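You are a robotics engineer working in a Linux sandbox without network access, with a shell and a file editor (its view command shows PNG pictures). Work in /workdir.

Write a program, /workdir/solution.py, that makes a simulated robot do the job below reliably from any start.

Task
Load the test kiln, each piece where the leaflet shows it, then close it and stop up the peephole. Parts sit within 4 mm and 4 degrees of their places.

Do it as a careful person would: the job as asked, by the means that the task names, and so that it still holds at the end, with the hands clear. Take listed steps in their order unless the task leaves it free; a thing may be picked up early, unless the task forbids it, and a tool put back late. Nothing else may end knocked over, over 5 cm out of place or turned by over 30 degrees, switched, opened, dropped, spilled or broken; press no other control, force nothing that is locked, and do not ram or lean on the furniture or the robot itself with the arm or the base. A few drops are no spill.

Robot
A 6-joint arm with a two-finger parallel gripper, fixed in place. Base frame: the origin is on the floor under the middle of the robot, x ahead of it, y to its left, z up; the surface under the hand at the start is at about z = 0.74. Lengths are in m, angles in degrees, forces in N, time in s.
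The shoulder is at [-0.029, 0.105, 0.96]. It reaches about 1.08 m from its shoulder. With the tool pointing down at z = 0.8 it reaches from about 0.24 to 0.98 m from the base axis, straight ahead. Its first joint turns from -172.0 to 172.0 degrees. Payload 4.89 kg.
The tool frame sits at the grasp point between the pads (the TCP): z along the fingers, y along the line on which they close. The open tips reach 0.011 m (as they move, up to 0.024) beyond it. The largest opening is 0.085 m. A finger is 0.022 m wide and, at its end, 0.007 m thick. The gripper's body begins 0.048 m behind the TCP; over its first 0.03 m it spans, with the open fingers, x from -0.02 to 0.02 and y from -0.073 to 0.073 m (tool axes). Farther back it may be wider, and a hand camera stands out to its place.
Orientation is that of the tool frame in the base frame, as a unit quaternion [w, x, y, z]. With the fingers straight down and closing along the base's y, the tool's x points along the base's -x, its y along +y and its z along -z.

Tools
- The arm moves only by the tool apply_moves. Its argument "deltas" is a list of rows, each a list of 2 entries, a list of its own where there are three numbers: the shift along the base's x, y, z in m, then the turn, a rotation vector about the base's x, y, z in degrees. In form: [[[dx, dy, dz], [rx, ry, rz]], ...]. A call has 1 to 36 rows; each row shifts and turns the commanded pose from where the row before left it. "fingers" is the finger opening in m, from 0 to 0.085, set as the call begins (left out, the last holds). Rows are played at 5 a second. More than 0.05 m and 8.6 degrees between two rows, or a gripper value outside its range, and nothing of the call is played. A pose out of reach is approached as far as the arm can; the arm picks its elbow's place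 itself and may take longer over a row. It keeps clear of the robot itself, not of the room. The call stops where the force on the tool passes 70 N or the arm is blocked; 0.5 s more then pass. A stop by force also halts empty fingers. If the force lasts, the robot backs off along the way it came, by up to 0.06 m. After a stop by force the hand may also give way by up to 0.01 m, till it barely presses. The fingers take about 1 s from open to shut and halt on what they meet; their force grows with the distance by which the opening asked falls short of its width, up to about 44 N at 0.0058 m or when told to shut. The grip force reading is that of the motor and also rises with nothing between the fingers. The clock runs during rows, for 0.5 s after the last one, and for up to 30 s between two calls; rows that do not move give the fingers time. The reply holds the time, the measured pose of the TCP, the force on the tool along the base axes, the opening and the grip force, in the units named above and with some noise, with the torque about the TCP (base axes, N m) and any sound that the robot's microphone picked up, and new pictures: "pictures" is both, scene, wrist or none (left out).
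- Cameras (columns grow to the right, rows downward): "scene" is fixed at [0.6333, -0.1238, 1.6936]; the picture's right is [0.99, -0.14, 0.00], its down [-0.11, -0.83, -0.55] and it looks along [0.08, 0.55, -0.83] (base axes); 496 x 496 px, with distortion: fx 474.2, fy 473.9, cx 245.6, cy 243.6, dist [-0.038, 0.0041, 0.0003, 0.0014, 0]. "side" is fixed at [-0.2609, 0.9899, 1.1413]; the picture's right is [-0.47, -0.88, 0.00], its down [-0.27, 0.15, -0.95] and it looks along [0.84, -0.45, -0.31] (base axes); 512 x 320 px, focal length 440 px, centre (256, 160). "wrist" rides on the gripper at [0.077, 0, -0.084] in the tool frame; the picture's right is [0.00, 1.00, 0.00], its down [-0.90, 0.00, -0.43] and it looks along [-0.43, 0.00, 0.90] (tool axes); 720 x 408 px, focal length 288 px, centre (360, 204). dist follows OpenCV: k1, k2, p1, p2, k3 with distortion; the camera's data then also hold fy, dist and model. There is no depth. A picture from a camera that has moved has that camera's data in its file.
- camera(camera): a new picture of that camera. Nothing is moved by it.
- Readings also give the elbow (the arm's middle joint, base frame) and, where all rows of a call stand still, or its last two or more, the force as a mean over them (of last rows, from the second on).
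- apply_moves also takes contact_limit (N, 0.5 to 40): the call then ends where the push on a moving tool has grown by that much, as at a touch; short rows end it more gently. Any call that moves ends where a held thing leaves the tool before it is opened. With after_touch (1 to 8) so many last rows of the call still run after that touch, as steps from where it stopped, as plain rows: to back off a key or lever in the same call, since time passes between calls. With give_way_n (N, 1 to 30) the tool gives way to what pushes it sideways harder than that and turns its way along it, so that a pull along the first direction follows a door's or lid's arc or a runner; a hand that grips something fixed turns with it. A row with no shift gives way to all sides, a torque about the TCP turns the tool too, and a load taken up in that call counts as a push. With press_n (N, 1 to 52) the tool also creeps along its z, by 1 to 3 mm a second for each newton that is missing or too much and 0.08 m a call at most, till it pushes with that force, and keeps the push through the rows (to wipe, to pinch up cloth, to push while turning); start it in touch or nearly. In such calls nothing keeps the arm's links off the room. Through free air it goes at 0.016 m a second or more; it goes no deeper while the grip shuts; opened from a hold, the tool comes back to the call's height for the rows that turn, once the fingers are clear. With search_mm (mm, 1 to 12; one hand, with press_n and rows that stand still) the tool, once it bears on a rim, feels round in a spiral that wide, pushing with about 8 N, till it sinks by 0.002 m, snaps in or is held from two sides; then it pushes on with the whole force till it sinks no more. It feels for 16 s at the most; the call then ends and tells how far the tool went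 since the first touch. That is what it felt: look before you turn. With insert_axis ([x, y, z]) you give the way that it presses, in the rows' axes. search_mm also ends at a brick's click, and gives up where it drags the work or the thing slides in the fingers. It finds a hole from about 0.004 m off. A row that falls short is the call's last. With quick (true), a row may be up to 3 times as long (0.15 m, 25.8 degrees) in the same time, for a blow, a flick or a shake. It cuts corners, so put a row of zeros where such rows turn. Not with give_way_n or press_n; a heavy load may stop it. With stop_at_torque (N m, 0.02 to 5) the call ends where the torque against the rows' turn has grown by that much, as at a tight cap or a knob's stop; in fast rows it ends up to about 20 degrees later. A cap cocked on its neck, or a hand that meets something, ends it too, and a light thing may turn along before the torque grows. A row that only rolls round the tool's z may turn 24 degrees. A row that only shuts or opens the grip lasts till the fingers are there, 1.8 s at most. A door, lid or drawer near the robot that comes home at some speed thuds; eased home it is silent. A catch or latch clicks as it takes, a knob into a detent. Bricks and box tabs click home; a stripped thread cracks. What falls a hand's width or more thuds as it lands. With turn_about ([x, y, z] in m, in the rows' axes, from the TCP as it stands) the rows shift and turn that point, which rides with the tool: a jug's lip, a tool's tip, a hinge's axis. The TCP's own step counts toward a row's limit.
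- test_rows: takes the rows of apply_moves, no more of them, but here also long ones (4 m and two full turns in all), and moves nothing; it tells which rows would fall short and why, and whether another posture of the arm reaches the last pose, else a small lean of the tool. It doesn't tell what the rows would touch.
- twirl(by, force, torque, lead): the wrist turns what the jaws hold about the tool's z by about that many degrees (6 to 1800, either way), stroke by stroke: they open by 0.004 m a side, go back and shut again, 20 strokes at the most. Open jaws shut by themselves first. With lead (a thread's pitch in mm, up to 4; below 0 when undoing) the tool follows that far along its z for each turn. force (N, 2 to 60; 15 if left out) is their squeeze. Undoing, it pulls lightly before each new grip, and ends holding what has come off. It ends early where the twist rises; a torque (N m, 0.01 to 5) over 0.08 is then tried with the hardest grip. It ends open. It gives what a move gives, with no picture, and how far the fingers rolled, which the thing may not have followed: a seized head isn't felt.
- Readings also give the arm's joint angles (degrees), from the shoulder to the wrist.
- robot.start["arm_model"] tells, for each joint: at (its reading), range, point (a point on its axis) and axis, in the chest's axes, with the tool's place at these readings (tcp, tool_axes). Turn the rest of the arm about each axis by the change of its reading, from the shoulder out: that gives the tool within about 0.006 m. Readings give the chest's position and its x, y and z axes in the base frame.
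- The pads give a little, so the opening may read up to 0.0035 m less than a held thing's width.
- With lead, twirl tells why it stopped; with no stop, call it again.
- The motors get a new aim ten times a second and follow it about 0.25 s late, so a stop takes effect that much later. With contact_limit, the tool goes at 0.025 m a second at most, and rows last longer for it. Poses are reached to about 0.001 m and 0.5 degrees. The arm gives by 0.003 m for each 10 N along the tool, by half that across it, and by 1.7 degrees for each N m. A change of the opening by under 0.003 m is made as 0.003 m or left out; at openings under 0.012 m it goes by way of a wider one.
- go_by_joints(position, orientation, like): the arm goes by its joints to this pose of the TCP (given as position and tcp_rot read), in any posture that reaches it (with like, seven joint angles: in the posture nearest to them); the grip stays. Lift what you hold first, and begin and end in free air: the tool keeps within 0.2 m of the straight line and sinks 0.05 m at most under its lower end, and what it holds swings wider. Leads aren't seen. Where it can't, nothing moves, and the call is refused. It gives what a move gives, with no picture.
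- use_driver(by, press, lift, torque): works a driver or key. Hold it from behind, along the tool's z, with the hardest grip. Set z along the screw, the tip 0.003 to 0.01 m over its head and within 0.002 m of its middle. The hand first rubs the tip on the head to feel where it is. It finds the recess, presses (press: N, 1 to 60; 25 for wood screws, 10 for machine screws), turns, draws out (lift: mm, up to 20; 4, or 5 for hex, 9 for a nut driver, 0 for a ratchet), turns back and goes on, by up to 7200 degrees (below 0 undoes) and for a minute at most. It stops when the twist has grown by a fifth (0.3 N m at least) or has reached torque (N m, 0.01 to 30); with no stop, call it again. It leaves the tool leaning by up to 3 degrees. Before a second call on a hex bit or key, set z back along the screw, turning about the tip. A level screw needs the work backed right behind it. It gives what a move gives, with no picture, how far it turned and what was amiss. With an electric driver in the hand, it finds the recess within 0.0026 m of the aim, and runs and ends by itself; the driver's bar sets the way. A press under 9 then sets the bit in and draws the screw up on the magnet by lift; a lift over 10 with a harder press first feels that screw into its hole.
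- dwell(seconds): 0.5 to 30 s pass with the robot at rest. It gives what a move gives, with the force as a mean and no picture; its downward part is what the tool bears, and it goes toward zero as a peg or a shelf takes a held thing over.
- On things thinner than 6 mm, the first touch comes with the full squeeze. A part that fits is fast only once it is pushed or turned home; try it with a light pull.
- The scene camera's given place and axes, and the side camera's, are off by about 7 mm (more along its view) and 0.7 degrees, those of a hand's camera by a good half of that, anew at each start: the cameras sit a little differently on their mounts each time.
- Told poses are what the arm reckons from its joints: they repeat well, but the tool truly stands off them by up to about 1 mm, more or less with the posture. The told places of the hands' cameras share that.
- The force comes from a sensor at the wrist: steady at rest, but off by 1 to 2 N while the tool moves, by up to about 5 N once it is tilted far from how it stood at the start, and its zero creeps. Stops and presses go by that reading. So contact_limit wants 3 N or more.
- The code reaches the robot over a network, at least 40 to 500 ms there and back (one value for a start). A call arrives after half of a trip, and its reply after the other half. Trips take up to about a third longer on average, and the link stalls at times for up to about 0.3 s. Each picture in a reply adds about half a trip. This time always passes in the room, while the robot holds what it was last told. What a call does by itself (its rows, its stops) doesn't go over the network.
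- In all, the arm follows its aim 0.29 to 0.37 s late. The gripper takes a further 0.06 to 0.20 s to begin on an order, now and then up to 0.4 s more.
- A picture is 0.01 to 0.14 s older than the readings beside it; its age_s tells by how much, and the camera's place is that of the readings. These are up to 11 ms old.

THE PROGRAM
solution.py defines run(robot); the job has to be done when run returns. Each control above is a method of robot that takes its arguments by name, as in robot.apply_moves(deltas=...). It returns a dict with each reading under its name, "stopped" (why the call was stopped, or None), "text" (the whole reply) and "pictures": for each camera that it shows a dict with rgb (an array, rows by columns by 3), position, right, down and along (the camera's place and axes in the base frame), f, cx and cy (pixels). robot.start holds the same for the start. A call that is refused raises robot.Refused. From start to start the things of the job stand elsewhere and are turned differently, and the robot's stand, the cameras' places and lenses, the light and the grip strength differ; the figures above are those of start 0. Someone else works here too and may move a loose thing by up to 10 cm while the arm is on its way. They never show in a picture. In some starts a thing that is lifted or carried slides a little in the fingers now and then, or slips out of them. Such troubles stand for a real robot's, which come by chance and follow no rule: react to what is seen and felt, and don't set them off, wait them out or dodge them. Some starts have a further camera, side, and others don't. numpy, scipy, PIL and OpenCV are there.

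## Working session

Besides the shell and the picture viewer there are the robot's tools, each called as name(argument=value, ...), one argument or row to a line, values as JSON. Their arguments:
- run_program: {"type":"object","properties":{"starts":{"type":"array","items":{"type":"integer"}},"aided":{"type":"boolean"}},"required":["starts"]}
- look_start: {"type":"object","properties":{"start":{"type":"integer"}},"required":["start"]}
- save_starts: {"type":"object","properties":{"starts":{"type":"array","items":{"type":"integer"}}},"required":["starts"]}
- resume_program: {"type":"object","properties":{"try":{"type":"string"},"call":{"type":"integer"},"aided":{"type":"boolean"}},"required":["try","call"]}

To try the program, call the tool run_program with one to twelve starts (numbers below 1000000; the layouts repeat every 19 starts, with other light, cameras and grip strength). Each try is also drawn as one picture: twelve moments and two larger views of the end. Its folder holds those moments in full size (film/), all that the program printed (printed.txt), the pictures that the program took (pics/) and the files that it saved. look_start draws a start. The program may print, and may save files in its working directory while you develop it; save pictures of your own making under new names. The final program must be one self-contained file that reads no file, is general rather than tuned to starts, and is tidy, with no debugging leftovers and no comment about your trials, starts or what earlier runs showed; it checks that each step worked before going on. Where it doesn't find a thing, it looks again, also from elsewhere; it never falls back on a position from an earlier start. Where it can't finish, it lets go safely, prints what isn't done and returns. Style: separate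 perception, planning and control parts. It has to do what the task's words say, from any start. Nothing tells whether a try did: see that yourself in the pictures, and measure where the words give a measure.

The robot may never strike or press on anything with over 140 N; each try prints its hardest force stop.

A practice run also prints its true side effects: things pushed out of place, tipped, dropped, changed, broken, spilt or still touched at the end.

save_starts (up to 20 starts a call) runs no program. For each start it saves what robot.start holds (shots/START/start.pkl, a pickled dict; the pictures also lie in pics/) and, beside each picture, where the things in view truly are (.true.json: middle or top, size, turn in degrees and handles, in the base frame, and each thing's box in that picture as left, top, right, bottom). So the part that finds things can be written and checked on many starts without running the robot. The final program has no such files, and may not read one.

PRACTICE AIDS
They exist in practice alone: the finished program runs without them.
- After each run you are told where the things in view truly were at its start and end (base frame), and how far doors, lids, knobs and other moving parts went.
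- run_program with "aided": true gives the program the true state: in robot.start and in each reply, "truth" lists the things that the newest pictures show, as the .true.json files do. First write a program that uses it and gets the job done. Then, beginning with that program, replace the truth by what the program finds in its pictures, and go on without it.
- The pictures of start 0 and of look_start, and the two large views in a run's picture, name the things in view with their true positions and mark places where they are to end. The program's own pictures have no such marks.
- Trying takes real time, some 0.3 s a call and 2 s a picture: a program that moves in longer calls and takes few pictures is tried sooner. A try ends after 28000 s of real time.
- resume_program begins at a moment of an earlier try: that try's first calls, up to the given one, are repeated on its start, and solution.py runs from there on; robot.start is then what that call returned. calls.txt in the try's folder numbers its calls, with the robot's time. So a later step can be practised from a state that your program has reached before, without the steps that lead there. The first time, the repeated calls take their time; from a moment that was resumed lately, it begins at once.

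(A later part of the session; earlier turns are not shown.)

```bash
cd /workdir && cat src/d_scene.py src/g_control.py; cat dev/hook.py
```

```text
LIKELY, CLEARLY_BETTER = 0.5, 0.12


def likeliest(things, views, others):
    """The thing that the views bear out best, with its likeness; a later one has to be clearly better."""
    best, best_score = None, -1.0
    for thing in things:
        score = likeness(thing, views, others)
        if score > best_score + CLEARLY_BETTER:
            best, best_score = thing, score
    return best, best_score


class Scene:
    """What is believed to stand where. `lost` has the last known poses of pieces that have gone.

    `worktop` is the part of the table in use, as two corners, and `ends` its ends; both in the kiln's frame.
    """

    def __init__(self, kiln):
        self.kiln, self.worktop, self.ends = kiln, None, (-1.0, 1.0)
        self.cards, self.pieces, self.lost = [], [], []

    @property
    def things(self):
        return [self.kiln, *self.cards, *self.pieces]

    @property
    def level(self):
        return self.kiln.pose[2, 3]

    @property
    def missing(self):
        """The shapes that are not accounted for, the large ones first."""
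        wanted = Counter(step.shape for step in STEPS) - Counter(piece.shape for piece in self.pieces)
        return sorted(wanted.elements(), key=lambda shape: -shape.radius)

    def without(self, piece):
        scene = copy.copy(self)
        scene.pieces = [other for other in self.pieces if other is not piece]
        return scene

    def replace(self, piece, seen):
        """Believe a piece to be as it was seen or, with None, to be lost."""
        self.pieces = self.without(piece).pieces
        if seen:
            self.pieces.append(seen)
        else:
            self.lost.append(piece)

    def target(self, step):
        """Where a step's piece belongs; the lid and the bung go by the wall section as it sits."""
        wall = step.shape in (LID, BUNG) and self.placed(WALL_STEP)
        return (wall.pose @ inverse(WALL_STEP.place) if wall else self.kiln.pose) @ step.place

    def placed(self, step):
        """The piece that sits in a step's place, or None."""
        target = self.target(step)
        return next((piece for piece in self.pieces
                     if piece.shape is step.shape and (offset(piece, target) < step.slack).all()), None)

    def open_steps(self):
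        return [step for step in STEPS if not self.placed(step)]

    def next_step(self):
        return next(iter(self.open_steps()), None)

    def piece_for(self, step):
        """The nearest piece that would do for a step and has no place yet, or None."""
        taken = [self.placed(other) for other in STEPS]
        free = [piece for piece in self.pieces if piece.shape is step.shape and piece not in taken]
        return min(free, key=lambda piece: offset(piece, self.target(step))[0], default=None)

    def take_stock(self, views):
        """The first look round: the pieces, the cards, the part of the table in use, and its ends."""
        self.find_missing(views)
        for shape in (LEAFLET, PLAN_CARD):
            found = find(shape, views, next(self.areas(shape)), self.things)
            self.cards += [card for score, card in found[:1] if score > 0.8 * LIKELY]
        corners = np.vstack([thing.corners for thing in (self.kiln, *self.pieces)])
        local = apply(inverse(self.kiln.pose), corners)[:, :2]
        self.worktop = local.min(axis=0), local.max(axis=0)
        self.ends = table_ends(self.kiln, self.worktop, views)

    def areas(self, shape):
        """Where a shape may stand, as (frame, half width, half depth): the table, then on other things."""
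        yield self.kiln.pose, 0.75, 0.5
        levels = {FLOOR * MM} | {step.place[2, 3] for step in STEPS if step.shape is shape}
        for level in sorted(levels):
            yield shift(level * Z) @ self.kiln.pose, 0.14, 0.14
        for piece in self.pieces:
            deck = DECKS.get(piece.shape)
            if deck:
                yield (standing_at(*piece.middle[:2], piece.bottom + deck * MM, 0),
                       piece.shape.radius, piece.shape.radius)

    def find_missing(self, views):
        for shape in self.missing:
            best, best_score = None, LIKELY
            for area in self.areas(shape):
                for score, thing in find(shape, views, area, self.things)[:1]:
                    if score > 0.4 * LIKELY:
                        perched = refine(thing, views, self.things, PERCHED, reaches=(8, 6, 4, 3, 2, 1.5))
                        thing, score = likeliest([thing, perched], views, self.things)
                    if score > best_score and not overlaps(thing, self.things):
                        best, best_score = thing, score
                if best_score > LIKELY + CLEARLY_BETTER:
                    break
            note('found', shape.name, round(best_score, 2), best and apply(inverse(self.kiln.pose), best.middle).round(3), best and round(angle_between(best.pose[:3, 2], Z)), thing=best)
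            self.pieces += [best] if best else []

    def squared(self, piece):
        """The piece as it would rest on the nearest level that can bear it."""
        levels = [frame[2, 3] for frame, _, _ in self.without(piece).areas(piece.shape)]
        return piece.resting(min(levels, key=lambda z: abs(z - piece.bottom)))

    def doubts(self, piece, views, covered):
        """Whether views that show a piece speak against its believed pose; for a covered one, plainly so."""
        least, slack = (0.7 * LIKELY, (5 * MM, 5)) if covered else (LIKELY, (1.5 * MM, 1.5))
        others = self.without(piece).things
        views = [view for view in views if Outline(piece, view, others, most=100).share > 0.25]
        seen, score = likeliest([piece, settle(piece, views, others)], views, others) if views else (piece, 1)
        note('doubt?', piece.shape.name, len(views), round(score, 2), offset(seen, piece.pose).round(4), thing=seen)
        return score < least or (offset(seen, piece.pose) > slack).any()

    def sight(self, piece, views, least=LIKELY):
        """Measure a piece anew near its believed pose; gives it as it is seen, or None."""
        others = self.without(piece).things
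        square = self.squared(piece)
        near = [settle(square, views, others, *scope) for scope in ((0, 0), (8 * MM, 12), (20 * MM, 12))]
        fits = [max(near, key=lambda fit: likeness(fit, views, others))]
        if not is_near(square.pose, piece.pose, MM, 1):
            fits.append(settle(piece, views, others))
        if len(views) > 1:
            fits += [refine(fit, views, others, PERCHED) for fit in fits]
        seen, score = likeliest(fits, views, others)
        note('sight', piece.shape.name, round(score, 2), offset(seen, piece.pose).round(4), *(['fit%d' % fits.index(seen)] if seen is not fits[0] else []), thing=seen)
        seen = seen if score > least else None
        self.replace(piece, seen)
        return seen


class Hold:
    """A piece in the fingers, posed in the tool frame and followed there by the hand's camera."""

    def __init__(self, thing, width):
        self.thing, self.width = thing, width
        self.seen = None

    def watch(self, view, others):
        """Follow any slide since the last picture, and give the piece's likeness.

        The first picture only tells how the piece looks in the fingers.
        """
        before = (self.seen or self.thing).moved(view.tool)
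        guesses = [before]
        if self.seen:
            twisted = search(before, view, 0, 15, others, plane=view.tool)
            guesses += [search(guess, view, 14 * MM, 15, others, plane=view.tool @ turn(90 * X))
                        for guess in (before, twisted)]
            guesses.append(refine(before, [view], others, ASKEW, view.tool, reaches=(30, 20, 12, 8, 6, 4, 3)))
        fits = [refine(guess, [view], others, IN_FINGERS, view.tool) for guess in guesses]
        best, score = likeliest([before, *fits] if self.seen else fits, [view], others)
        seen = best.moved(inverse(view.tool))
        note('hold', seen.shape.name, round(likeness(before, [view], others), 2), round(score, 2), *(() if best is before else (((seen.middle - (self.seen or self.thing).middle) / MM).round(1), turn_between((self.seen or self.thing).pose, seen.pose).round(1), 'SLID' if self.seen else '')), thing=best)
        if self.seen is None:
            self.seen = seen
        elif score > 0.5 * LIKELY:
            self.thing, self.seen = self.thing.moved(seen.pose @ inverse(self.seen.pose)), seen
        return score
# ======================================================================================
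# Control
# ======================================================================================

class Trouble(Exception):
    """A step went wrong in a way that another attempt may mend."""


def row_between(start, end):
    return [(end[:3, 3] - start[:3, 3]).tolist(), turn_between(start, end).tolist()]


def paced(poses, step):
    """Poses along this way, `step` apart at most, with a soft start and a soft stop."""
    costs = [max(length(b[:3, 3] - a[:3, 3]) / step, length(turn_between(a, b)) / 7.5, 1e-6)
             for a, b in itertools.pairwise(poses)]
    marks = np.r_[0, np.cumsum(costs)]
    for count in itertools.count(1):
        speeds = np.minimum(np.minimum(np.arange(1, count + 1), np.arange(count, 0, -1)) / 3, 1)
        if speeds.sum() >= marks[-1]:
            break
    places = np.interp(np.cumsum(speeds) / speeds.sum() * marks[-1], marks, np.arange(len(poses)))
    legs = np.minimum(places.astype(int), len(poses) - 2)
    return [blend(poses[leg], poses[leg + 1], place - leg) for leg, place in zip(legs, places)]


class Arm:
    """Moves, grips and pictures.

    `aim` is the pose that the motors have been told, `idle` the force reading before the last touch.
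    """

    STILL = [[0, 0, 0], [0, 0, 0]]
    MOST_ROWS = 36
    GIVE = 0.25 * MM  # for each newton

    def __init__(self, robot):
        self.robot = robot
        self.reading = robot.start
        self.aim, self.idle = self.pose, self.force
        self.lens = Lens(robot.start["pictures"]["wrist"], self.pose)

    @property
    def pose(self):
        pose = shift(self.reading["position"])
        pose[:3, :3] = Rotation.from_quat(np.roll(self.reading["tcp_rot"], -1)).as_matrix()
        return pose

    @property
    def opening(self):
        return self.reading["gripper_width"]

    @property
    def force(self):
        return np.array(self.reading["wrist_force"])

    def call(self, rows, **options):
        """Play rows; tells whether they were stopped."""
        try:
            self.reading = self.robot.apply_moves(deltas=rows, **options)
        except self.robot.Refused as refusal:
            raise Trouble(f"a move was refused: {refusal}") from refusal
        if self.reading["stopped"]:
            self.aim = self.pose
        return bool(self.reading["stopped"])

    def play(self, poses, **options):
        """Go through poses, a row each, until the last or a stop; tells whether there was a stop."""
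        rows = [row_between(a, b) for a, b in itertools.pairwise([self.aim, *poses])]
        for first in range(0, len(rows), self.MOST_ROWS):
            if self.call(rows[first:first + self.MOST_ROWS], **options):
                return True
        # The aim is drawn toward the reading, which takes out sag and drift but not every jitter.
        self.aim = blend(poses[-1], self.pose, 0.3 if is_near(self.pose, poses[-1], 1.2 * MM, 0.8) else 1)
        return False

    def follow(self, poses, step=0.02, **options):
        """Go through the poses in free air and end precisely at the last."""
        goal = poses[-1]
        for _ in range(3):
            if self.play(paced([self.aim, *poses], step), **options):
                raise Trouble(f"a move was {self.reading['stopped'].split(';')[0]}")
            if is_near(self.pose, goal, 1.2 * MM, 0.8) or not is_near(self.pose, goal, 0.03, 10):
                break
            poses = [goal]
        if not is_near(self.pose, goal, 4 * MM, 2):
            raise Trouble("the arm did not get to its pose")

    def feel(self, goal, limit, beyond=0.0, engagement=0.0):
        """Go straight to a pose, and `beyond` it, until a touch; gives how far short the tool ends.

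        The last millimetres go slowly; over an `engagement` the tool also gives way to the sides,
        so that a chamfer can guide it.
        """
        way, self.idle = unit(goal[:3, 3] - self.aim[:3, 3]), self.force
        options, step = ({"give_way_n": 1}, 0.5 * MM) if engagement else ({}, MM)

        def short():
            return float((goal[:3, 3] - self.pose[:3, 3]) @ way)

        def advance(distance, pace, **more):
            count = int(np.ceil(distance / pace))
            poses = [shift(way * distance * (row + 1) / count) @ self.aim for row in range(count)]
            stopped = bool(poses) and self.play(poses, contact_limit=limit, **more)
            return stopped or (self.idle - self.force) @ way > 0.7 * limit

        touched = advance(short() - engagement - 4 * MM, 5 * MM)
        for _ in range(4):
            if not touched and short() + beyond > MM:
                touched = advance(min(short() + beyond, self.MOST_ROWS * step), step, **options)
        if "left the tool" in (self.reading["stopped"] or ""):
            raise Trouble("the piece has slipped out")
        return short()

    def feel_round(self, way):
        """Press along a direction and feel round for a hole."""
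        self.call([self.STILL] * 2, press_n=6, search_mm=5, insert_axis=unit(way).tolist())
        self.aim = self.pose

    def ease(self, planned, pivot):
        """Turn the hand about a point to its planned orientation, and shift it till little pushes on it."""
        self.play([turn(turn_between(self.pose, planned), pivot) @ self.aim] * 3)
        for _ in range(3):
            push = self.force - self.idle
            if length(push) > 0.8:
                self.play([shift(self.GIVE * push) @ self.aim] * 3)

    def set_fingers(self, opening):
        self.call([self.STILL] * 4, fingers=float(opening))

    def look(self):
        self.call([self.STILL], pictures="wrist")
        return View(self.reading["pictures"]["wrist"], self.lens, self.pose, self.opening)

# ---- dev hook
import pickle, traceback, time
_notes = []
def note(*a, thing=None, scene=None):
    _notes.append((_L.n, len(_L.shots) - 1, ' '.join(map(str, a)), thing and (thing.shape.name, thing.pose), scene and [(t.shape.name, t.pose) for t in scene.things]))
class _Log:
    def __init__(s, robot): s._r = robot; s.start = robot.start; s.Refused = robot.Refused; s.shots = []; s.last = robot.start; s.n = 0; s.calls = []
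    def __getattr__(s, name):
        f = getattr(s._r, name)
        def call(**kw):
            r = f(**kw); s.n += 1
            if 'position' in r: s.last = r
            s.calls.append((s.n, name, kw, {k: v for k, v in r.items() if k != 'pictures'}))
            if r.get('stopped') and 'contact_limit' not in kw or 'sound' in r: note('!!', r.get('stopped'), r.get('sound'))
            for cam, p in (r.get('pictures') or {}).items():
                s.shots.append(dict(cam=cam, pic=p, n=s.n, r={k: s.last[k] for k in ('position', 'tcp_rot', 'gripper_width', 't')}, truth=r.get('truth')))
            return r
        return call
_run = run
_print = print
def print(*a): note('PRINT', *a); _print(*a)
_Arm_init = Arm.__init__
def _init(self, robot): _Arm_init(self, robot); _L.lens = self.lens
Arm.__init__ = _init
def run(robot):
    global _L
    _L = _Log(robot); t0 = time.process_time()
    try: _run(_L)
    except Exception: note(traceback.format_exc()); _print(traceback.format_exc()[-400:])
    finally:
        note('cpu', round(time.process_time() - t0), 'sim', _L.last['t'], 'pictures', len(_L.shots))
        for s in _L.shots: s['pic'] = {**s['pic'], 'rgb': None}
        pickle.dump(dict(start={k: v for k, v in robot.start.items() if k != 'pictures'}, shots=_L.shots, notes=_notes, calls=_L.calls, mount=_L.lens.mount, seat=_L.lens.seat, grey=_L.lens.grey), open('log.pkl', 'wb'))
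        open('notes.txt', 'w').write('\n'.join(f'{n} p{i} {t}' for n, i, t, _, _ in _notes) + '\n')
```

```bash
cd /workdir && cat src/c_view.py
```

```text
# ======================================================================================
# Perception
# ======================================================================================

class Thing:
    """A shape at a pose."""

    def __init__(self, shape, pose):
        self.shape, self.pose = shape, pose

    @property
    def middle(self):
        return apply(self.pose, self.shape.middle)

    @property
    def corners(self):
        return apply(self.pose, self.shape.corners)

    @property
    def shell(self):
        return apply(self.pose, self.shape.shell)

    @property
    def bottom(self):
        return self.corners[:, 2].min()

    @property
    def top(self):
        return self.corners[:, 2].max()

    def moved(self, change):
        return Thing(self.shape, change @ self.pose)

    def resting(self, level):
        """The thing as it would rest on a level, on the side that it has most nearly down."""
        up = max(np.vstack([self.pose[:3, :3].T, -self.pose[:3, :3].T]), key=lambda axis: axis[2])
        square = self.moved(turn(angle_between(up, Z) * unit(np.cross(up, Z)), self.middle))
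        return square.moved(shift((level - square.bottom) * Z))


def aligned(thing, pose):
    """The same thing, described by the one of its like poses that lies nearest to this pose."""
    ahead = thing.pose[:3, :3].T @ pose[:3, :2]
    yaw = bearing((ahead[0, 0] + ahead[1, 1], ahead[1, 0] - ahead[0, 1]))
    if thing.shape.symmetry:
        yaw -= wrap(yaw, thing.shape.symmetry)
    return Thing(thing.shape, thing.pose @ turn(yaw * Z))


def offset(thing, pose):
    """How far a thing is from a pose: the distance of its middle, and the turn."""
    return np.array([length(thing.middle - apply(pose, thing.shape.middle)),
                     length(turn_between(aligned(thing, pose).pose, pose))])


def clearance(points, things, above=-np.inf):
    """The least gap, up to 0.05 m, between points and those parts of things that rise above a level."""
    gap = 0.05
    for thing in things:
        local = apply(inverse(thing.pose), points)
        for solid in thing.shape.bulk:
            near = ((local > solid.low - gap) & (local < solid.high + gap)).all(axis=1)
            if near.any() and apply(thing.pose, solid.corners)[:, 2].max() > above:
                gap = min(gap, solid.distance(local[near]).min())
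    return gap


def can_clash(thing, other):
    """All shapes shut each other out, except that the bung goes into the wall section."""
    return (thing.shape, other.shape) != (BUNG, WALL)


def overlaps(thing, others):
    """Whether much of a thing would lie within the others."""
    core = apply(thing.pose, thing.shape.core)
    return clearance(core, [other for other in others if can_clash(thing, other)]) < -2 * MM


def sample(image, pixels):
    """The image's values at (column, row) places, interpolated."""
    flat = (np.reshape(pixels, (-1, 2)) - 0.5).astype(np.float32)
    width = 1024
    padded = np.zeros((len(flat) // width + 1, width, 2), np.float32)
    padded.reshape(-1, 2)[:len(flat)] = flat
    values = cv2.remap(image, padded, None, cv2.INTER_LINEAR, borderMode=cv2.BORDER_REPLICATE)
    return values.reshape(-1, *image.shape[2:])[:len(flat)].reshape(*pixels.shape[:-1], *image.shape[2:])


class Lens:
    """A camera: its told seat on what carries it, how it truly sits there, and how grey looks to it."""

    def __init__(self, picture, carrier=np.eye(4)):
        told = shift(picture["position"])
        told[:3, :3] = Rotation.from_matrix(
            np.c_[picture["right"], picture["down"], picture["along"]]).as_matrix()
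        self.seat = inverse(carrier) @ told
        self.mount = np.eye(4)
        self.grey = np.full(3, 110.0)


class View:
    """One picture with its camera; for the hand's camera also the tool's pose and opening."""

    def __init__(self, picture, lens, tool=np.eye(4), opening=None):
        rgb = np.asarray(picture["rgb"])
        self.focal = np.array([picture["f"], picture.get("fy", picture["f"])])
        self.centre = np.array([picture["cx"], picture["cy"]])
        if picture.get("dist") is not None:
            matrix = np.vstack([np.c_[np.diag(self.focal), self.centre - 0.5], Z])
            rgb = cv2.undistort(rgb, matrix, np.asarray(picture["dist"], float))
        self.image = cv2.GaussianBlur(rgb.astype(np.float32), (0, 0), 0.7)
        self.size = np.array(rgb.shape[1::-1])
        self.lens, self.tool = lens, tool
        self.fingers = [] if opening is None else fingers(round(opening / MM))

    @property
    def camera(self):
        return self.tool @ self.lens.seat @ self.lens.mount

    @property
    def eye(self):
        return self.camera[:3, 3]

    def project(self, points):
        local = apply(inverse(self.camera), points)
        return local[..., :2] / np.maximum(local[..., 2:], 1e-3) * self.focal + self.centre

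    def on_level(self, pixels, z):
        """Where the sight lines of pixels meet the level z (very far away if they don't)."""
        flat = (np.asarray(pixels, float) - self.centre) / self.focal
        rays = np.concatenate([flat, np.ones_like(flat[..., :1])], axis=-1) @ self.camera[:3, :3].T
        return self.eye + rays * (z - self.eye[2]) / np.minimum(rays[..., 2:], -1e-3)

    def pixel_size(self, point):
        return max(apply(inverse(self.camera), point)[2], 0.03) / self.focal[0]

    def frames(self, pixels, border=3):
        return ((pixels > border) & (pixels < self.size - border)).all(axis=-1)

    def shows(self, points, others=()):
        """Which points lie in the picture, hidden neither by the fingers nor by other things."""
        seen = self.frames(self.project(points))
        blockers = [(self.tool, self.fingers, 1.2 * MM)] if self.fingers else []
        blockers += [(other.pose, other.shape.bulk, -0.8 * MM) for other in others]
        for pose, solids, margin in blockers:
            back = inverse(pose)
            local, eye = apply(back, points), apply(back, self.eye)
            for solid in solids:
                seen[seen] = ~solid.hides(local[seen], eye, margin)
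        return seen

    def tint(self, colour):
        """How surely each pixel has this colour (0 to 1)."""
        hue, saturation, value = self.shades
        if colour == "pale":
            return np.clip((value - 1.1) / 0.4, 0, 1) * (saturation < 0.48)
        if colour == "buff":
            tan = (np.abs(hue - 40) < 14) & (saturation > 0.17)
            return np.clip((value - 1.5) / 0.3, tan, 1) * (saturation < 0.45)
        if colour == "black":
            return np.clip((0.9 - value) / 0.35, 0, 1) * (saturation < 0.25)
        middle, tolerance, least, most = HUES[colour]
        return np.float32((np.abs(wrap(hue - middle)) < tolerance) & (saturation > least)
                          & (saturation < most) & (value > 0.25))

    def shades(self):
        return cv2.split(cv2.cvtColor(np.float32((self.image + 3) / self.lens.grey), cv2.COLOR_RGB2HSV))

    def clear(self):
        """1 for the pixels that look down past the fingers."""
        pixels = np.stack(np.meshgrid(*map(np.arange, self.size)), axis=-1)
        mask = np.float32(np.linalg.norm(self.on_level(pixels, TABLE_Z) - self.eye, axis=-1) < 2)
        for solid in self.fingers:
            outline = cv2.convexHull(np.int32(self.project(apply(self.tool, solid.corners)).clip(-5e3, 5e3)))
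            cv2.fillConvexPoly(mask, outline, 0)
        return cv2.erode(mask, np.ones((7, 7)))

    def from_above(self, values, grid):
        """Pixel values laid out on a grid of level points; 0 where the view doesn't show them."""
        steps = np.c_[grid[0, 1] - grid[0, 0], grid[1, 0] - grid[0, 0], grid[0, 0] - self.eye]
        matrix = np.vstack([np.c_[np.diag(self.focal), self.centre - 0.5], Z]) @ self.camera[:3, :3].T @ steps
        return cv2.warpPerspective(values * self.clear, matrix, grid.shape[1::-1],
                                   flags=cv2.INTER_LINEAR | cv2.WARP_INVERSE_MAP)

    def edge_maps(self):
        """How clear an edge runs through each pixel (0 to 1), for eight directions."""
        scale = self.image.mean(axis=2, keepdims=True) + 25
        across = cv2.Sobel(self.image, cv2.CV_32F, 1, 0) / 4 / scale
        down = cv2.Sobel(self.image, cv2.CV_32F, 0, 1) / 4 / scale
        xx, xy, yy = (across * across).sum(axis=2), (across * down).sum(axis=2), (down * down).sum(axis=2)
        strength = np.sqrt(xx + yy)
        clarity = strength / (strength + 0.12)
        direction = 0.5 * np.arctan2(2 * xy, xx - yy)
        return np.stack([cv2.GaussianBlur(clarity * np.cos(direction - k * np.pi / 8) ** 8, (0, 0), 0.8)
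                         for k in range(8)])


class Outline:
    """The edges of a thing that a view should show, as points with their normals in the picture."""

    def __init__(self, thing, view, others=(), most=None):
        rows = thing.shape.edges
        eye = apply(inverse(thing.pose), view.eye)
        sight = unit(eye - rows[:, :3])
        first, second = (sight * rows[:, 6:9]).sum(axis=1), (sight * rows[:, 9:12]).sum(axis=1)
        sharp = np.where(rows[:, 12] == BODY_EDGE, (rows[:, 6:9] * rows[:, 9:12]).sum(axis=1) < 0.6,
                         rows[:, 12] != ROUND_LIP)
        wanted = ((first > 0) != (second > 0)) | (sharp & (first > 0.12) & (second > 0.12))
        rows = rows[wanted & (np.abs((sight * rows[:, 3:6]).sum(axis=1)) < 0.93)]
        if most and len(rows) > most:
            rows = rows[np.linspace(0, len(rows) - 1, most).astype(int)]
        if len(thing.shape.solids) > 1:
            for solid in thing.shape.solids:
                rows = rows[~solid.hides(rows[:, :3], eye, -0.3 * MM)]
        whole = max(len(rows), 1)
        rows = rows[view.shows(apply(thing.pose, rows[:, :3]), others)]
        self.view, self.share = view, len(rows) / whole
        self.local, self.kinds = rows[:, :3], rows[:, 12]
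        self.pixels = view.project(apply(thing.pose, self.local))
        ahead = view.project(apply(thing.pose, self.local + 0.1 * MM * rows[:, 3:6]))
        self.normals = unit(ahead - self.pixels)[:, ::-1] * (-1, 1)

    def match(self, reach):
        """Find the picture's edge near each point: its offset in pixels and its clarity (0 to 1)."""
        steps = np.arange(-np.ceil(reach) - 2.5, np.ceil(reach) + 2.6, 0.5)
        across = self.pixels[:, None] + steps[:, None] * self.normals[:, None]
        beside = self.normals[:, None, ::-1] * (-1, 1)
        profile = sum(sample(self.view.image, across + side * beside) for side in (-1, 0, 1)) / 3
        step = np.linalg.norm(profile[:, 6:-2] - profile[:, 2:-6], axis=2)
        dip = 2 * ((profile[:, 8:] + profile[:, :-8]) / 2 - profile[:, 4:-4]).mean(axis=2).clip(0)
        strength = np.where(self.kinds[:, None] == PEN_LINE, dip, step)
        strength /= profile.mean(axis=(1, 2))[:, None] + 25
        before, here, after = strength[:, :-2], strength[:, 1:-1], strength[:, 2:]
        clarity = np.where((here >= before) & (here > after), here ** 2 / (here ** 2 + 0.07 ** 2), 0)
        offsets = steps[5:-5] + 0.25 * (before - after) / np.minimum(before - 2 * here + after, -1e-9)
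        merit = clarity * np.sqrt(here) * np.exp(-0.5 * (steps[5:-5] / reach) ** 2)
        best = np.arange(len(merit)), merit.argmax(axis=1)
        return np.where(clarity[best] > 0, offsets[best], 0), clarity[best]

    def support(self):
        """How well the picture bears out each point (0 to 1)."""
        offsets, clarity = self.match(1.5)
        return clarity * np.exp(-0.5 * (offsets / 0.9) ** 2)

    def misfit(self, pose):
        """How far the points move along their normals if the thing is at this pose."""
        return ((self.view.project(apply(pose, self.local)) - self.pixels) * self.normals).sum(axis=1)


def nudge(steps):
    """A small pose from three shifts in mm and three turns in degrees."""
    return shift(steps[:3] * MM) @ turn(steps[3:])


def solve_step(outlines, reach, misfits, amounts, spreads):
    """One robust least-squares step that brings outlines onto the edges of their pictures.

    `misfits(amounts)` gives the outlines' moves; `spreads` tell how far each amount may stray.
    """
    offsets, clarity = np.concatenate([outline.match(reach) for outline in outlines], axis=1)
    now = misfits(amounts)
    slopes = np.stack([(misfits(amounts + 0.01 * axis) - now) / 0.01 for axis in np.eye(len(amounts))], 1)
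    stiffness = np.diag(2.0 / np.square(spreads))
    change = np.zeros(len(amounts))
    for scale in (reach, reach / 2, reach / 4, reach / 4):
        weights = clarity / (1 + ((offsets - now - slopes @ change) / max(scale, 0.4)) ** 2)
        weighted = slopes.T * weights
        change = np.linalg.solve(weighted @ slopes + stiffness,
                                 weighted @ (offsets - now) - stiffness @ amounts)
    return amounts + change


# How far a fit may stray along and about each axis (mm, degrees).
STANDING = np.array([30, 30, 0.5, 0.01, 0.01, 30])
PERCHED = np.array([10, 10, 6, 6, 6, 10])
IN_FINGERS = np.array([6, 1, 4, 1, 8, 1])
ASKEW = np.array([6, 1, 6, 3, 8, 5])
IN_PEEPHOLE = np.array([2, 2, 1, 2, 10, 1])


def refine(thing, views, others=(), spreads=STANDING, axes=None, reaches=(4, 3, 2, 1.5)):
    """Fit a thing to the edges in the views; the spreads hold along the given axes, else the base's."""
    pivot = shift(thing.middle) if axes is None else axes

    def pose_for(amounts):
        return pivot @ nudge(amounts) @ inverse(pivot) @ thing.pose

    amounts = np.zeros(6)
    for reach in reaches:
        outlines = [Outline(Thing(thing.shape, pose_for(amounts)), view, others) for view in views]
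        outlines = [outline for outline in outlines if len(outline.local) > 5]
        if outlines:
            amounts = solve_step(
                outlines, reach,
                lambda tried: np.concatenate([o.misfit(pose_for(tried)) for o in outlines]),
                amounts, spreads)
    return Thing(thing.shape, pose_for(amounts))


def edge_support(thing, view, others=()):
    """The share of a thing's expected edges that the picture has, and the share in view at all."""
    outline = Outline(thing, view, others)
    return (float(outline.support().mean()), outline.share) if len(outline.local) >= 10 else (0.0, 0.0)


def search(thing, view, extent, swing, others=(), plane=np.eye(4)):
    """The best of a grid of shifts (up to `extent`) and turns (up to `swing`) in a frame's x-y plane."""
    step = 1.6 * view.pixel_size(thing.middle)
    shifts = level_grid(extent, extent, step).reshape(-1, 3) @ plane[:3, :3].T
    turns = 1 + 2 * int(np.ceil(np.radians(swing) * thing.shape.radius / (1.5 * step)))
    best, best_merit = thing, 0
    for angle in np.linspace(-swing, swing, turns):
        pose = turn(angle * plane[:3, 2], thing.middle) @ thing.pose
        outline = Outline(Thing(thing.shape, pose), view, others, most=150)
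        if len(outline.local) < 10:
            continue
        pixels = view.project(apply(pose, outline.local) + shifts[:, None])
        columns, rows = pixels.astype(int).clip(0, view.size - 1).transpose(2, 0, 1)
        bins = np.round(np.arctan2(*outline.normals.T[::-1]) * 8 / np.pi).astype(int) % 8
        merits = (view.edge_maps[bins, rows, columns] * view.frames(pixels)).mean(axis=1)
        if merits.max() > best_merit:
            best, best_merit = Thing(thing.shape, shift(shifts[merits.argmax()]) @ pose), merits.max()
    return best


def calibrate(kiln, views):
    """Fit the kiln base and the hand camera's seat on its mount together; gives the base."""
    lens = views[0].lens
    spreads = np.array([100, 100, 3, 0.01, 0.01, 30, 5, 5, 9, 0.8, 0.8, 0.8])

    def adopt(amounts):
        lens.mount = nudge(amounts[6:])
        return Thing(KILN, kiln.pose @ nudge(amounts[:6]))

    def misfits(amounts):
        pose = adopt(amounts).pose
        return np.concatenate([outline.misfit(pose) for outline in outlines])

    amounts = np.zeros(12)
    views = [view for view in views if Outline(kiln, view).share > 0.3]
    fits = [refine(search(adopt(amounts), view, 0.025, 2), [view], (), PERCHED) for view in views]
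    for reach in (5, 4, 3, 2, 1.5):
        outlines = [Outline(fit, view) for fit, view in zip(fits, views)]
        amounts = solve_step(outlines, reach, misfits, amounts, spreads)
        fits = [adopt(amounts)] * len(views)
    return adopt(amounts)


def guess_kiln(view, hand):
    """Guesses at the kiln base with their edge support, best first: evenly bright squares of its
    size, in darker surroundings, on the side of the robot where the hand is."""
    cell, half = 0.006, 200
    axis = np.arange(-half, half + 1) * cell
    grid = np.stack([*np.meshgrid(axis, axis), np.full((len(axis),) * 2, LEDGE * MM)], axis=-1)
    light = np.log(view.image.mean(axis=2) + 20)
    guesses = []
    for yaw in range(0, 90, 6):
        points = apply(standing_at(0, 0, TABLE_Z, yaw), grid)
        pixels = view.project(points)
        flat = sample(light, pixels)
        core, near, wide = (cv2.blur(flat, (size, size)) for size in (27, 35, 43))
        ring = (wide * 43 ** 2 - near * 35 ** 2) / (43 ** 2 - 35 ** 2)
        merit = core - ring - 0.7 * np.sqrt(np.abs(cv2.blur(flat ** 2, (27, 27)) - core ** 2))
        distance = np.linalg.norm(points[..., :2], axis=-1)
        behind = unit(points[..., :2]) @ unit(hand[:2]) < 0
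        merit[~view.frames(pixels, 10) | (distance > 1.1) | (distance < 0.3) | behind] = -1
        peaks = (merit >= cv2.dilate(merit, np.ones((21, 21)))) & (merit > 0.1)
        guesses += [(value, *point[:2], yaw) for value, point in zip(merit[peaks], points[peaks])]
    kept = []
    for value, x, y, yaw in sorted(guesses, reverse=True):
        if len(kept) < 4 and all(length(other.pose[:2, 3] - (x, y)) > 0.08 for _, _, other in kept):
            rough = [search(Thing(KILN, standing_at(x, y, TABLE_Z, yaw + more)), view, 0.02, 9)
                     for more in (0, 90)]
            supports = [edge_support(refine(kiln, [view], (), PERCHED), view)[0] for kiln in rough]
            kept.append((value * max(supports), max(supports), refine(rough[np.argmax(supports)], [view])))
    return [entry[1:] for entry in sorted(kept, key=lambda entry: -entry[0])]


def face_front(kiln, views):
    """Turn the square base by quarter turns until its red arrow marks the front."""
    def merit(pose):
        spots = apply(pose, FRONT_ARROW + MM * np.array([(0, 0, 0), (3, 2, 0), (-3, 2, 0)]))
        redness = [0.0]
        for view in views:
            if view.shows(spots, [Thing(KILN, pose)]).all():
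                red, green, blue = (sample(view.image, view.project(spots)) / view.lens.grey).T + 0.05
                redness.append(np.median(np.log(2 * red / (green + blue))))
        marks = np.mean([edge_support(Thing(KILN, pose), view)[0] for view in views])
        return np.mean(sorted(redness)[-3:]) + 3 * marks + 0.3 * pose[:2, 1] @ unit(pose[:2, 3])

    return Thing(KILN, max((kiln.pose @ turn(yaw * Z) for yaw in (0, 90, 180, 270)), key=merit))


def measure_grey(kiln, views):
    """How the table around the kiln looks to the camera."""
    points = apply(kiln.pose, level_grid(0.3, 0.15, 0.01)).reshape(-1, 3)
    seen = [sample(view.image, view.project(points[view.shows(points, [kiln])])) for view in views]
    return np.median(np.vstack(seen), axis=0) + 3


def table_ends(kiln, worktop, views):
    """Where the table ends, along the kiln's x: at the first long edges left and right of the worktop."""
    local = level_grid(1, 0.15, 2 * MM) - 0.05 * Y
    grid, across = apply(kiln.pose, local), 4 * MM * kiln.pose[:3, 0]
    total = count = 0
    for view in views:
        left, right = (sample(view.image, view.project(grid + side * across)) for side in (-1, 1))
        step = np.linalg.norm(left - right, axis=2) / (left.mean(axis=2) + 25)
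        seen = view.from_above(1, grid)
        total, count = total + seen * step / (step + 0.12), count + seen
    clarity = np.median(total / np.maximum(count, 1), axis=0)
    clarity -= cv2.blur(clarity[None], (41, 1))[0]
    ends = []
    for side, corner in zip((-1, 1), worktop):
        outward = side * local[0, :, 0]
        beyond = outward > min(side * corner[0], 0.9)
        ends.append(side * outward[beyond & (clarity >= 0.65 * clarity[beyond].max())].min())
        note('end', ends[-1].round(3))
    return ends


def colour_support(thing, view, others=()):
    """The share of a thing's coloured faces that shows that colour, less the share around it."""
    shape, tint = thing.shape, view.tint(thing.shape.colour)
    points, normals = apply(thing.pose, shape.skin[:, :3]), shape.skin[:, 3:] @ thing.pose[:3, :3].T
    points = points[(unit(view.eye - points) * normals).sum(axis=1) > 0.3]
    points = points[view.shows(points, others)]
    if len(points) < 3:
        return 0.5
    inside = sample(tint, view.project(points)).mean()
    if shape.colour not in HUES:
        return float(inside)
    pixels = view.project(thing.corners).clip(-5e3, 5e3)
    body = cv2.fillConvexPoly(np.zeros(tint.shape, np.uint8), cv2.convexHull(np.int32(pixels)), 1)
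    ring = cv2.dilate(body, np.ones((19, 19))) > cv2.dilate(body, np.ones((7, 7)))
    return float(max(0, inside - tint[ring].sum() / max(ring.sum(), 1)))


def likeness(thing, views, others=()):
    """How well the views bear out a thing, from 0 to 1."""
    total = weight = 0.0
    for view in views:
        edges, share = edge_support(thing, view, others)
        if share > 0.15:
            total += share ** 2 * edges * min(1.0, 1.6 * colour_support(thing, view, others))
            weight += share ** 2
    return total / max(weight, 0.1) / FAINT.get(thing.shape, 1)


@functools.cache
def postures(shape):
    """A shape at the origin in each way that it may rest, with the level of its coloured section."""
    things = [Thing(shape, pose).resting(0) for pose in (np.eye(4), *FALLS.get(shape, ()))]
    return [(thing, apply(thing.pose, shape.level * Z)[2]) for thing in things]


@functools.cache
def footprint(model, level, yaw, cell):
    """A filter that answers to a thing's coloured section, turned by yaw, in bare surroundings."""
    solids = model.shape.tinted
    corners = apply(model.pose, np.vstack([solid.corners for solid in solids]))
    half = np.linalg.norm(corners[:, :2], axis=1).max() + 7 * cell
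    points = apply(inverse(turn(yaw * Z) @ model.pose), level_grid(half, half, cell, level))
    gap = np.min([solid.distance(points) for solid in solids], axis=0)
    inside, around = gap <= 0, (gap > 2 * cell) & (gap < 6 * cell)
    return np.float32(inside / inside.sum() - around / around.sum())


def spots(model, level, views, area):
    """Rough places, in a model's posture, at which the views agree on its colour, likeliest first."""
    shape, (frame, half_x, half_y) = model.shape, area
    cell = float(np.clip(shape.radius / 20, 2 * MM, 6 * MM))
    grid = apply(frame, level_grid(half_x, half_y, cell, level))
    evidence = (sum(view.from_above(view.tint(shape.colour), grid) for view in views)
                / np.maximum(sum(view.from_above(1, grid) for view in views), 1))
    kernels = (footprint(model, level, yaw, cell) for yaw in shape.yaws)
    merits = np.stack([cv2.filter2D(evidence, -1, each, borderType=cv2.BORDER_CONSTANT) for each in kernels])
    best, yaws = merits.max(axis=0), np.take(shape.yaws, merits.argmax(axis=0))
    best[best < cv2.dilate(best, np.ones((15, 15)))] = 0
    while best.max() > 0.12:
        row, column = peak = np.unravel_index(best.argmax(), best.shape)
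        best[max(row - 10, 0):row + 11, max(column - 10, 0):column + 11] = 0
        yield model.moved(shift(grid[peak] - level * Z - frame[:3, 3]) @ frame @ turn(yaws[peak] * Z))


def settle(guess, views, others=(), extent=8 * MM, swing=12):
    """Fit a standing thing near a guess: coarsely in the best view, then finely in all that show it."""
    shares = np.array([Outline(guess, view, others, most=100).share for view in views])
    if shares.max() < 0.15:
        return guess
    best = views[np.argmax(shares ** 2 / [view.pixel_size(guess.middle) for view in views])]
    rough = search(guess, best, extent, swing if guess.shape.symmetry else 0, others)
    showing = [view for view, share in zip(views, shares) if share > 0.1]
    return refine(rough, showing, others, reaches=(3, 2, 1.5))


def face_peephole(wall, views, others=()):
    """Turn the wall section by quarter turns to fit its handles and peephole; also gives by what margin."""
    def merit(thing):
        outlines = [Outline(thing, view, others) for view in views]
        return sum(np.where(outline.kinds == PAINT_EDGE, 1.0, 0.3) @ (outline.support() - 0.2)
                   for outline in outlines if len(outline.local))

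    turned = [Thing(WALL, wall.pose @ turn(yaw * Z)) for yaw in (0, 90, 180, 270)]
    merits = np.array([merit(thing) for thing in turned])
    return turned[merits.argmax()], np.diff(np.sort(merits))[-1]


def find(shape, views, area, others=(), count=6):
    """Things of this shape that stand or lie in the area, as (likeness, thing), likeliest first."""
    guesses, found = [], []
    for model, level in postures(shape):
        free = (guess for guess in spots(model, level, views, area) if not overlaps(guess, others))
        guesses += itertools.islice(free, count)
    if shape is BUNG:
        guesses += [Thing(BUNG, guess.pose @ turn(180 * Z)) for guess in guesses]
    for guess in guesses:
        thing = settle(guess, views, others, max(8 * MM, shape.radius / 8), 45 if shape is LID else 12)
        if shape is WALL:
            thing = face_peephole(thing, views, others)[0]
        if not overlaps(thing, others):
            found.append((likeness(thing, views, others), thing))
    return sorted(found, key=lambda entry: -entry[0])
```

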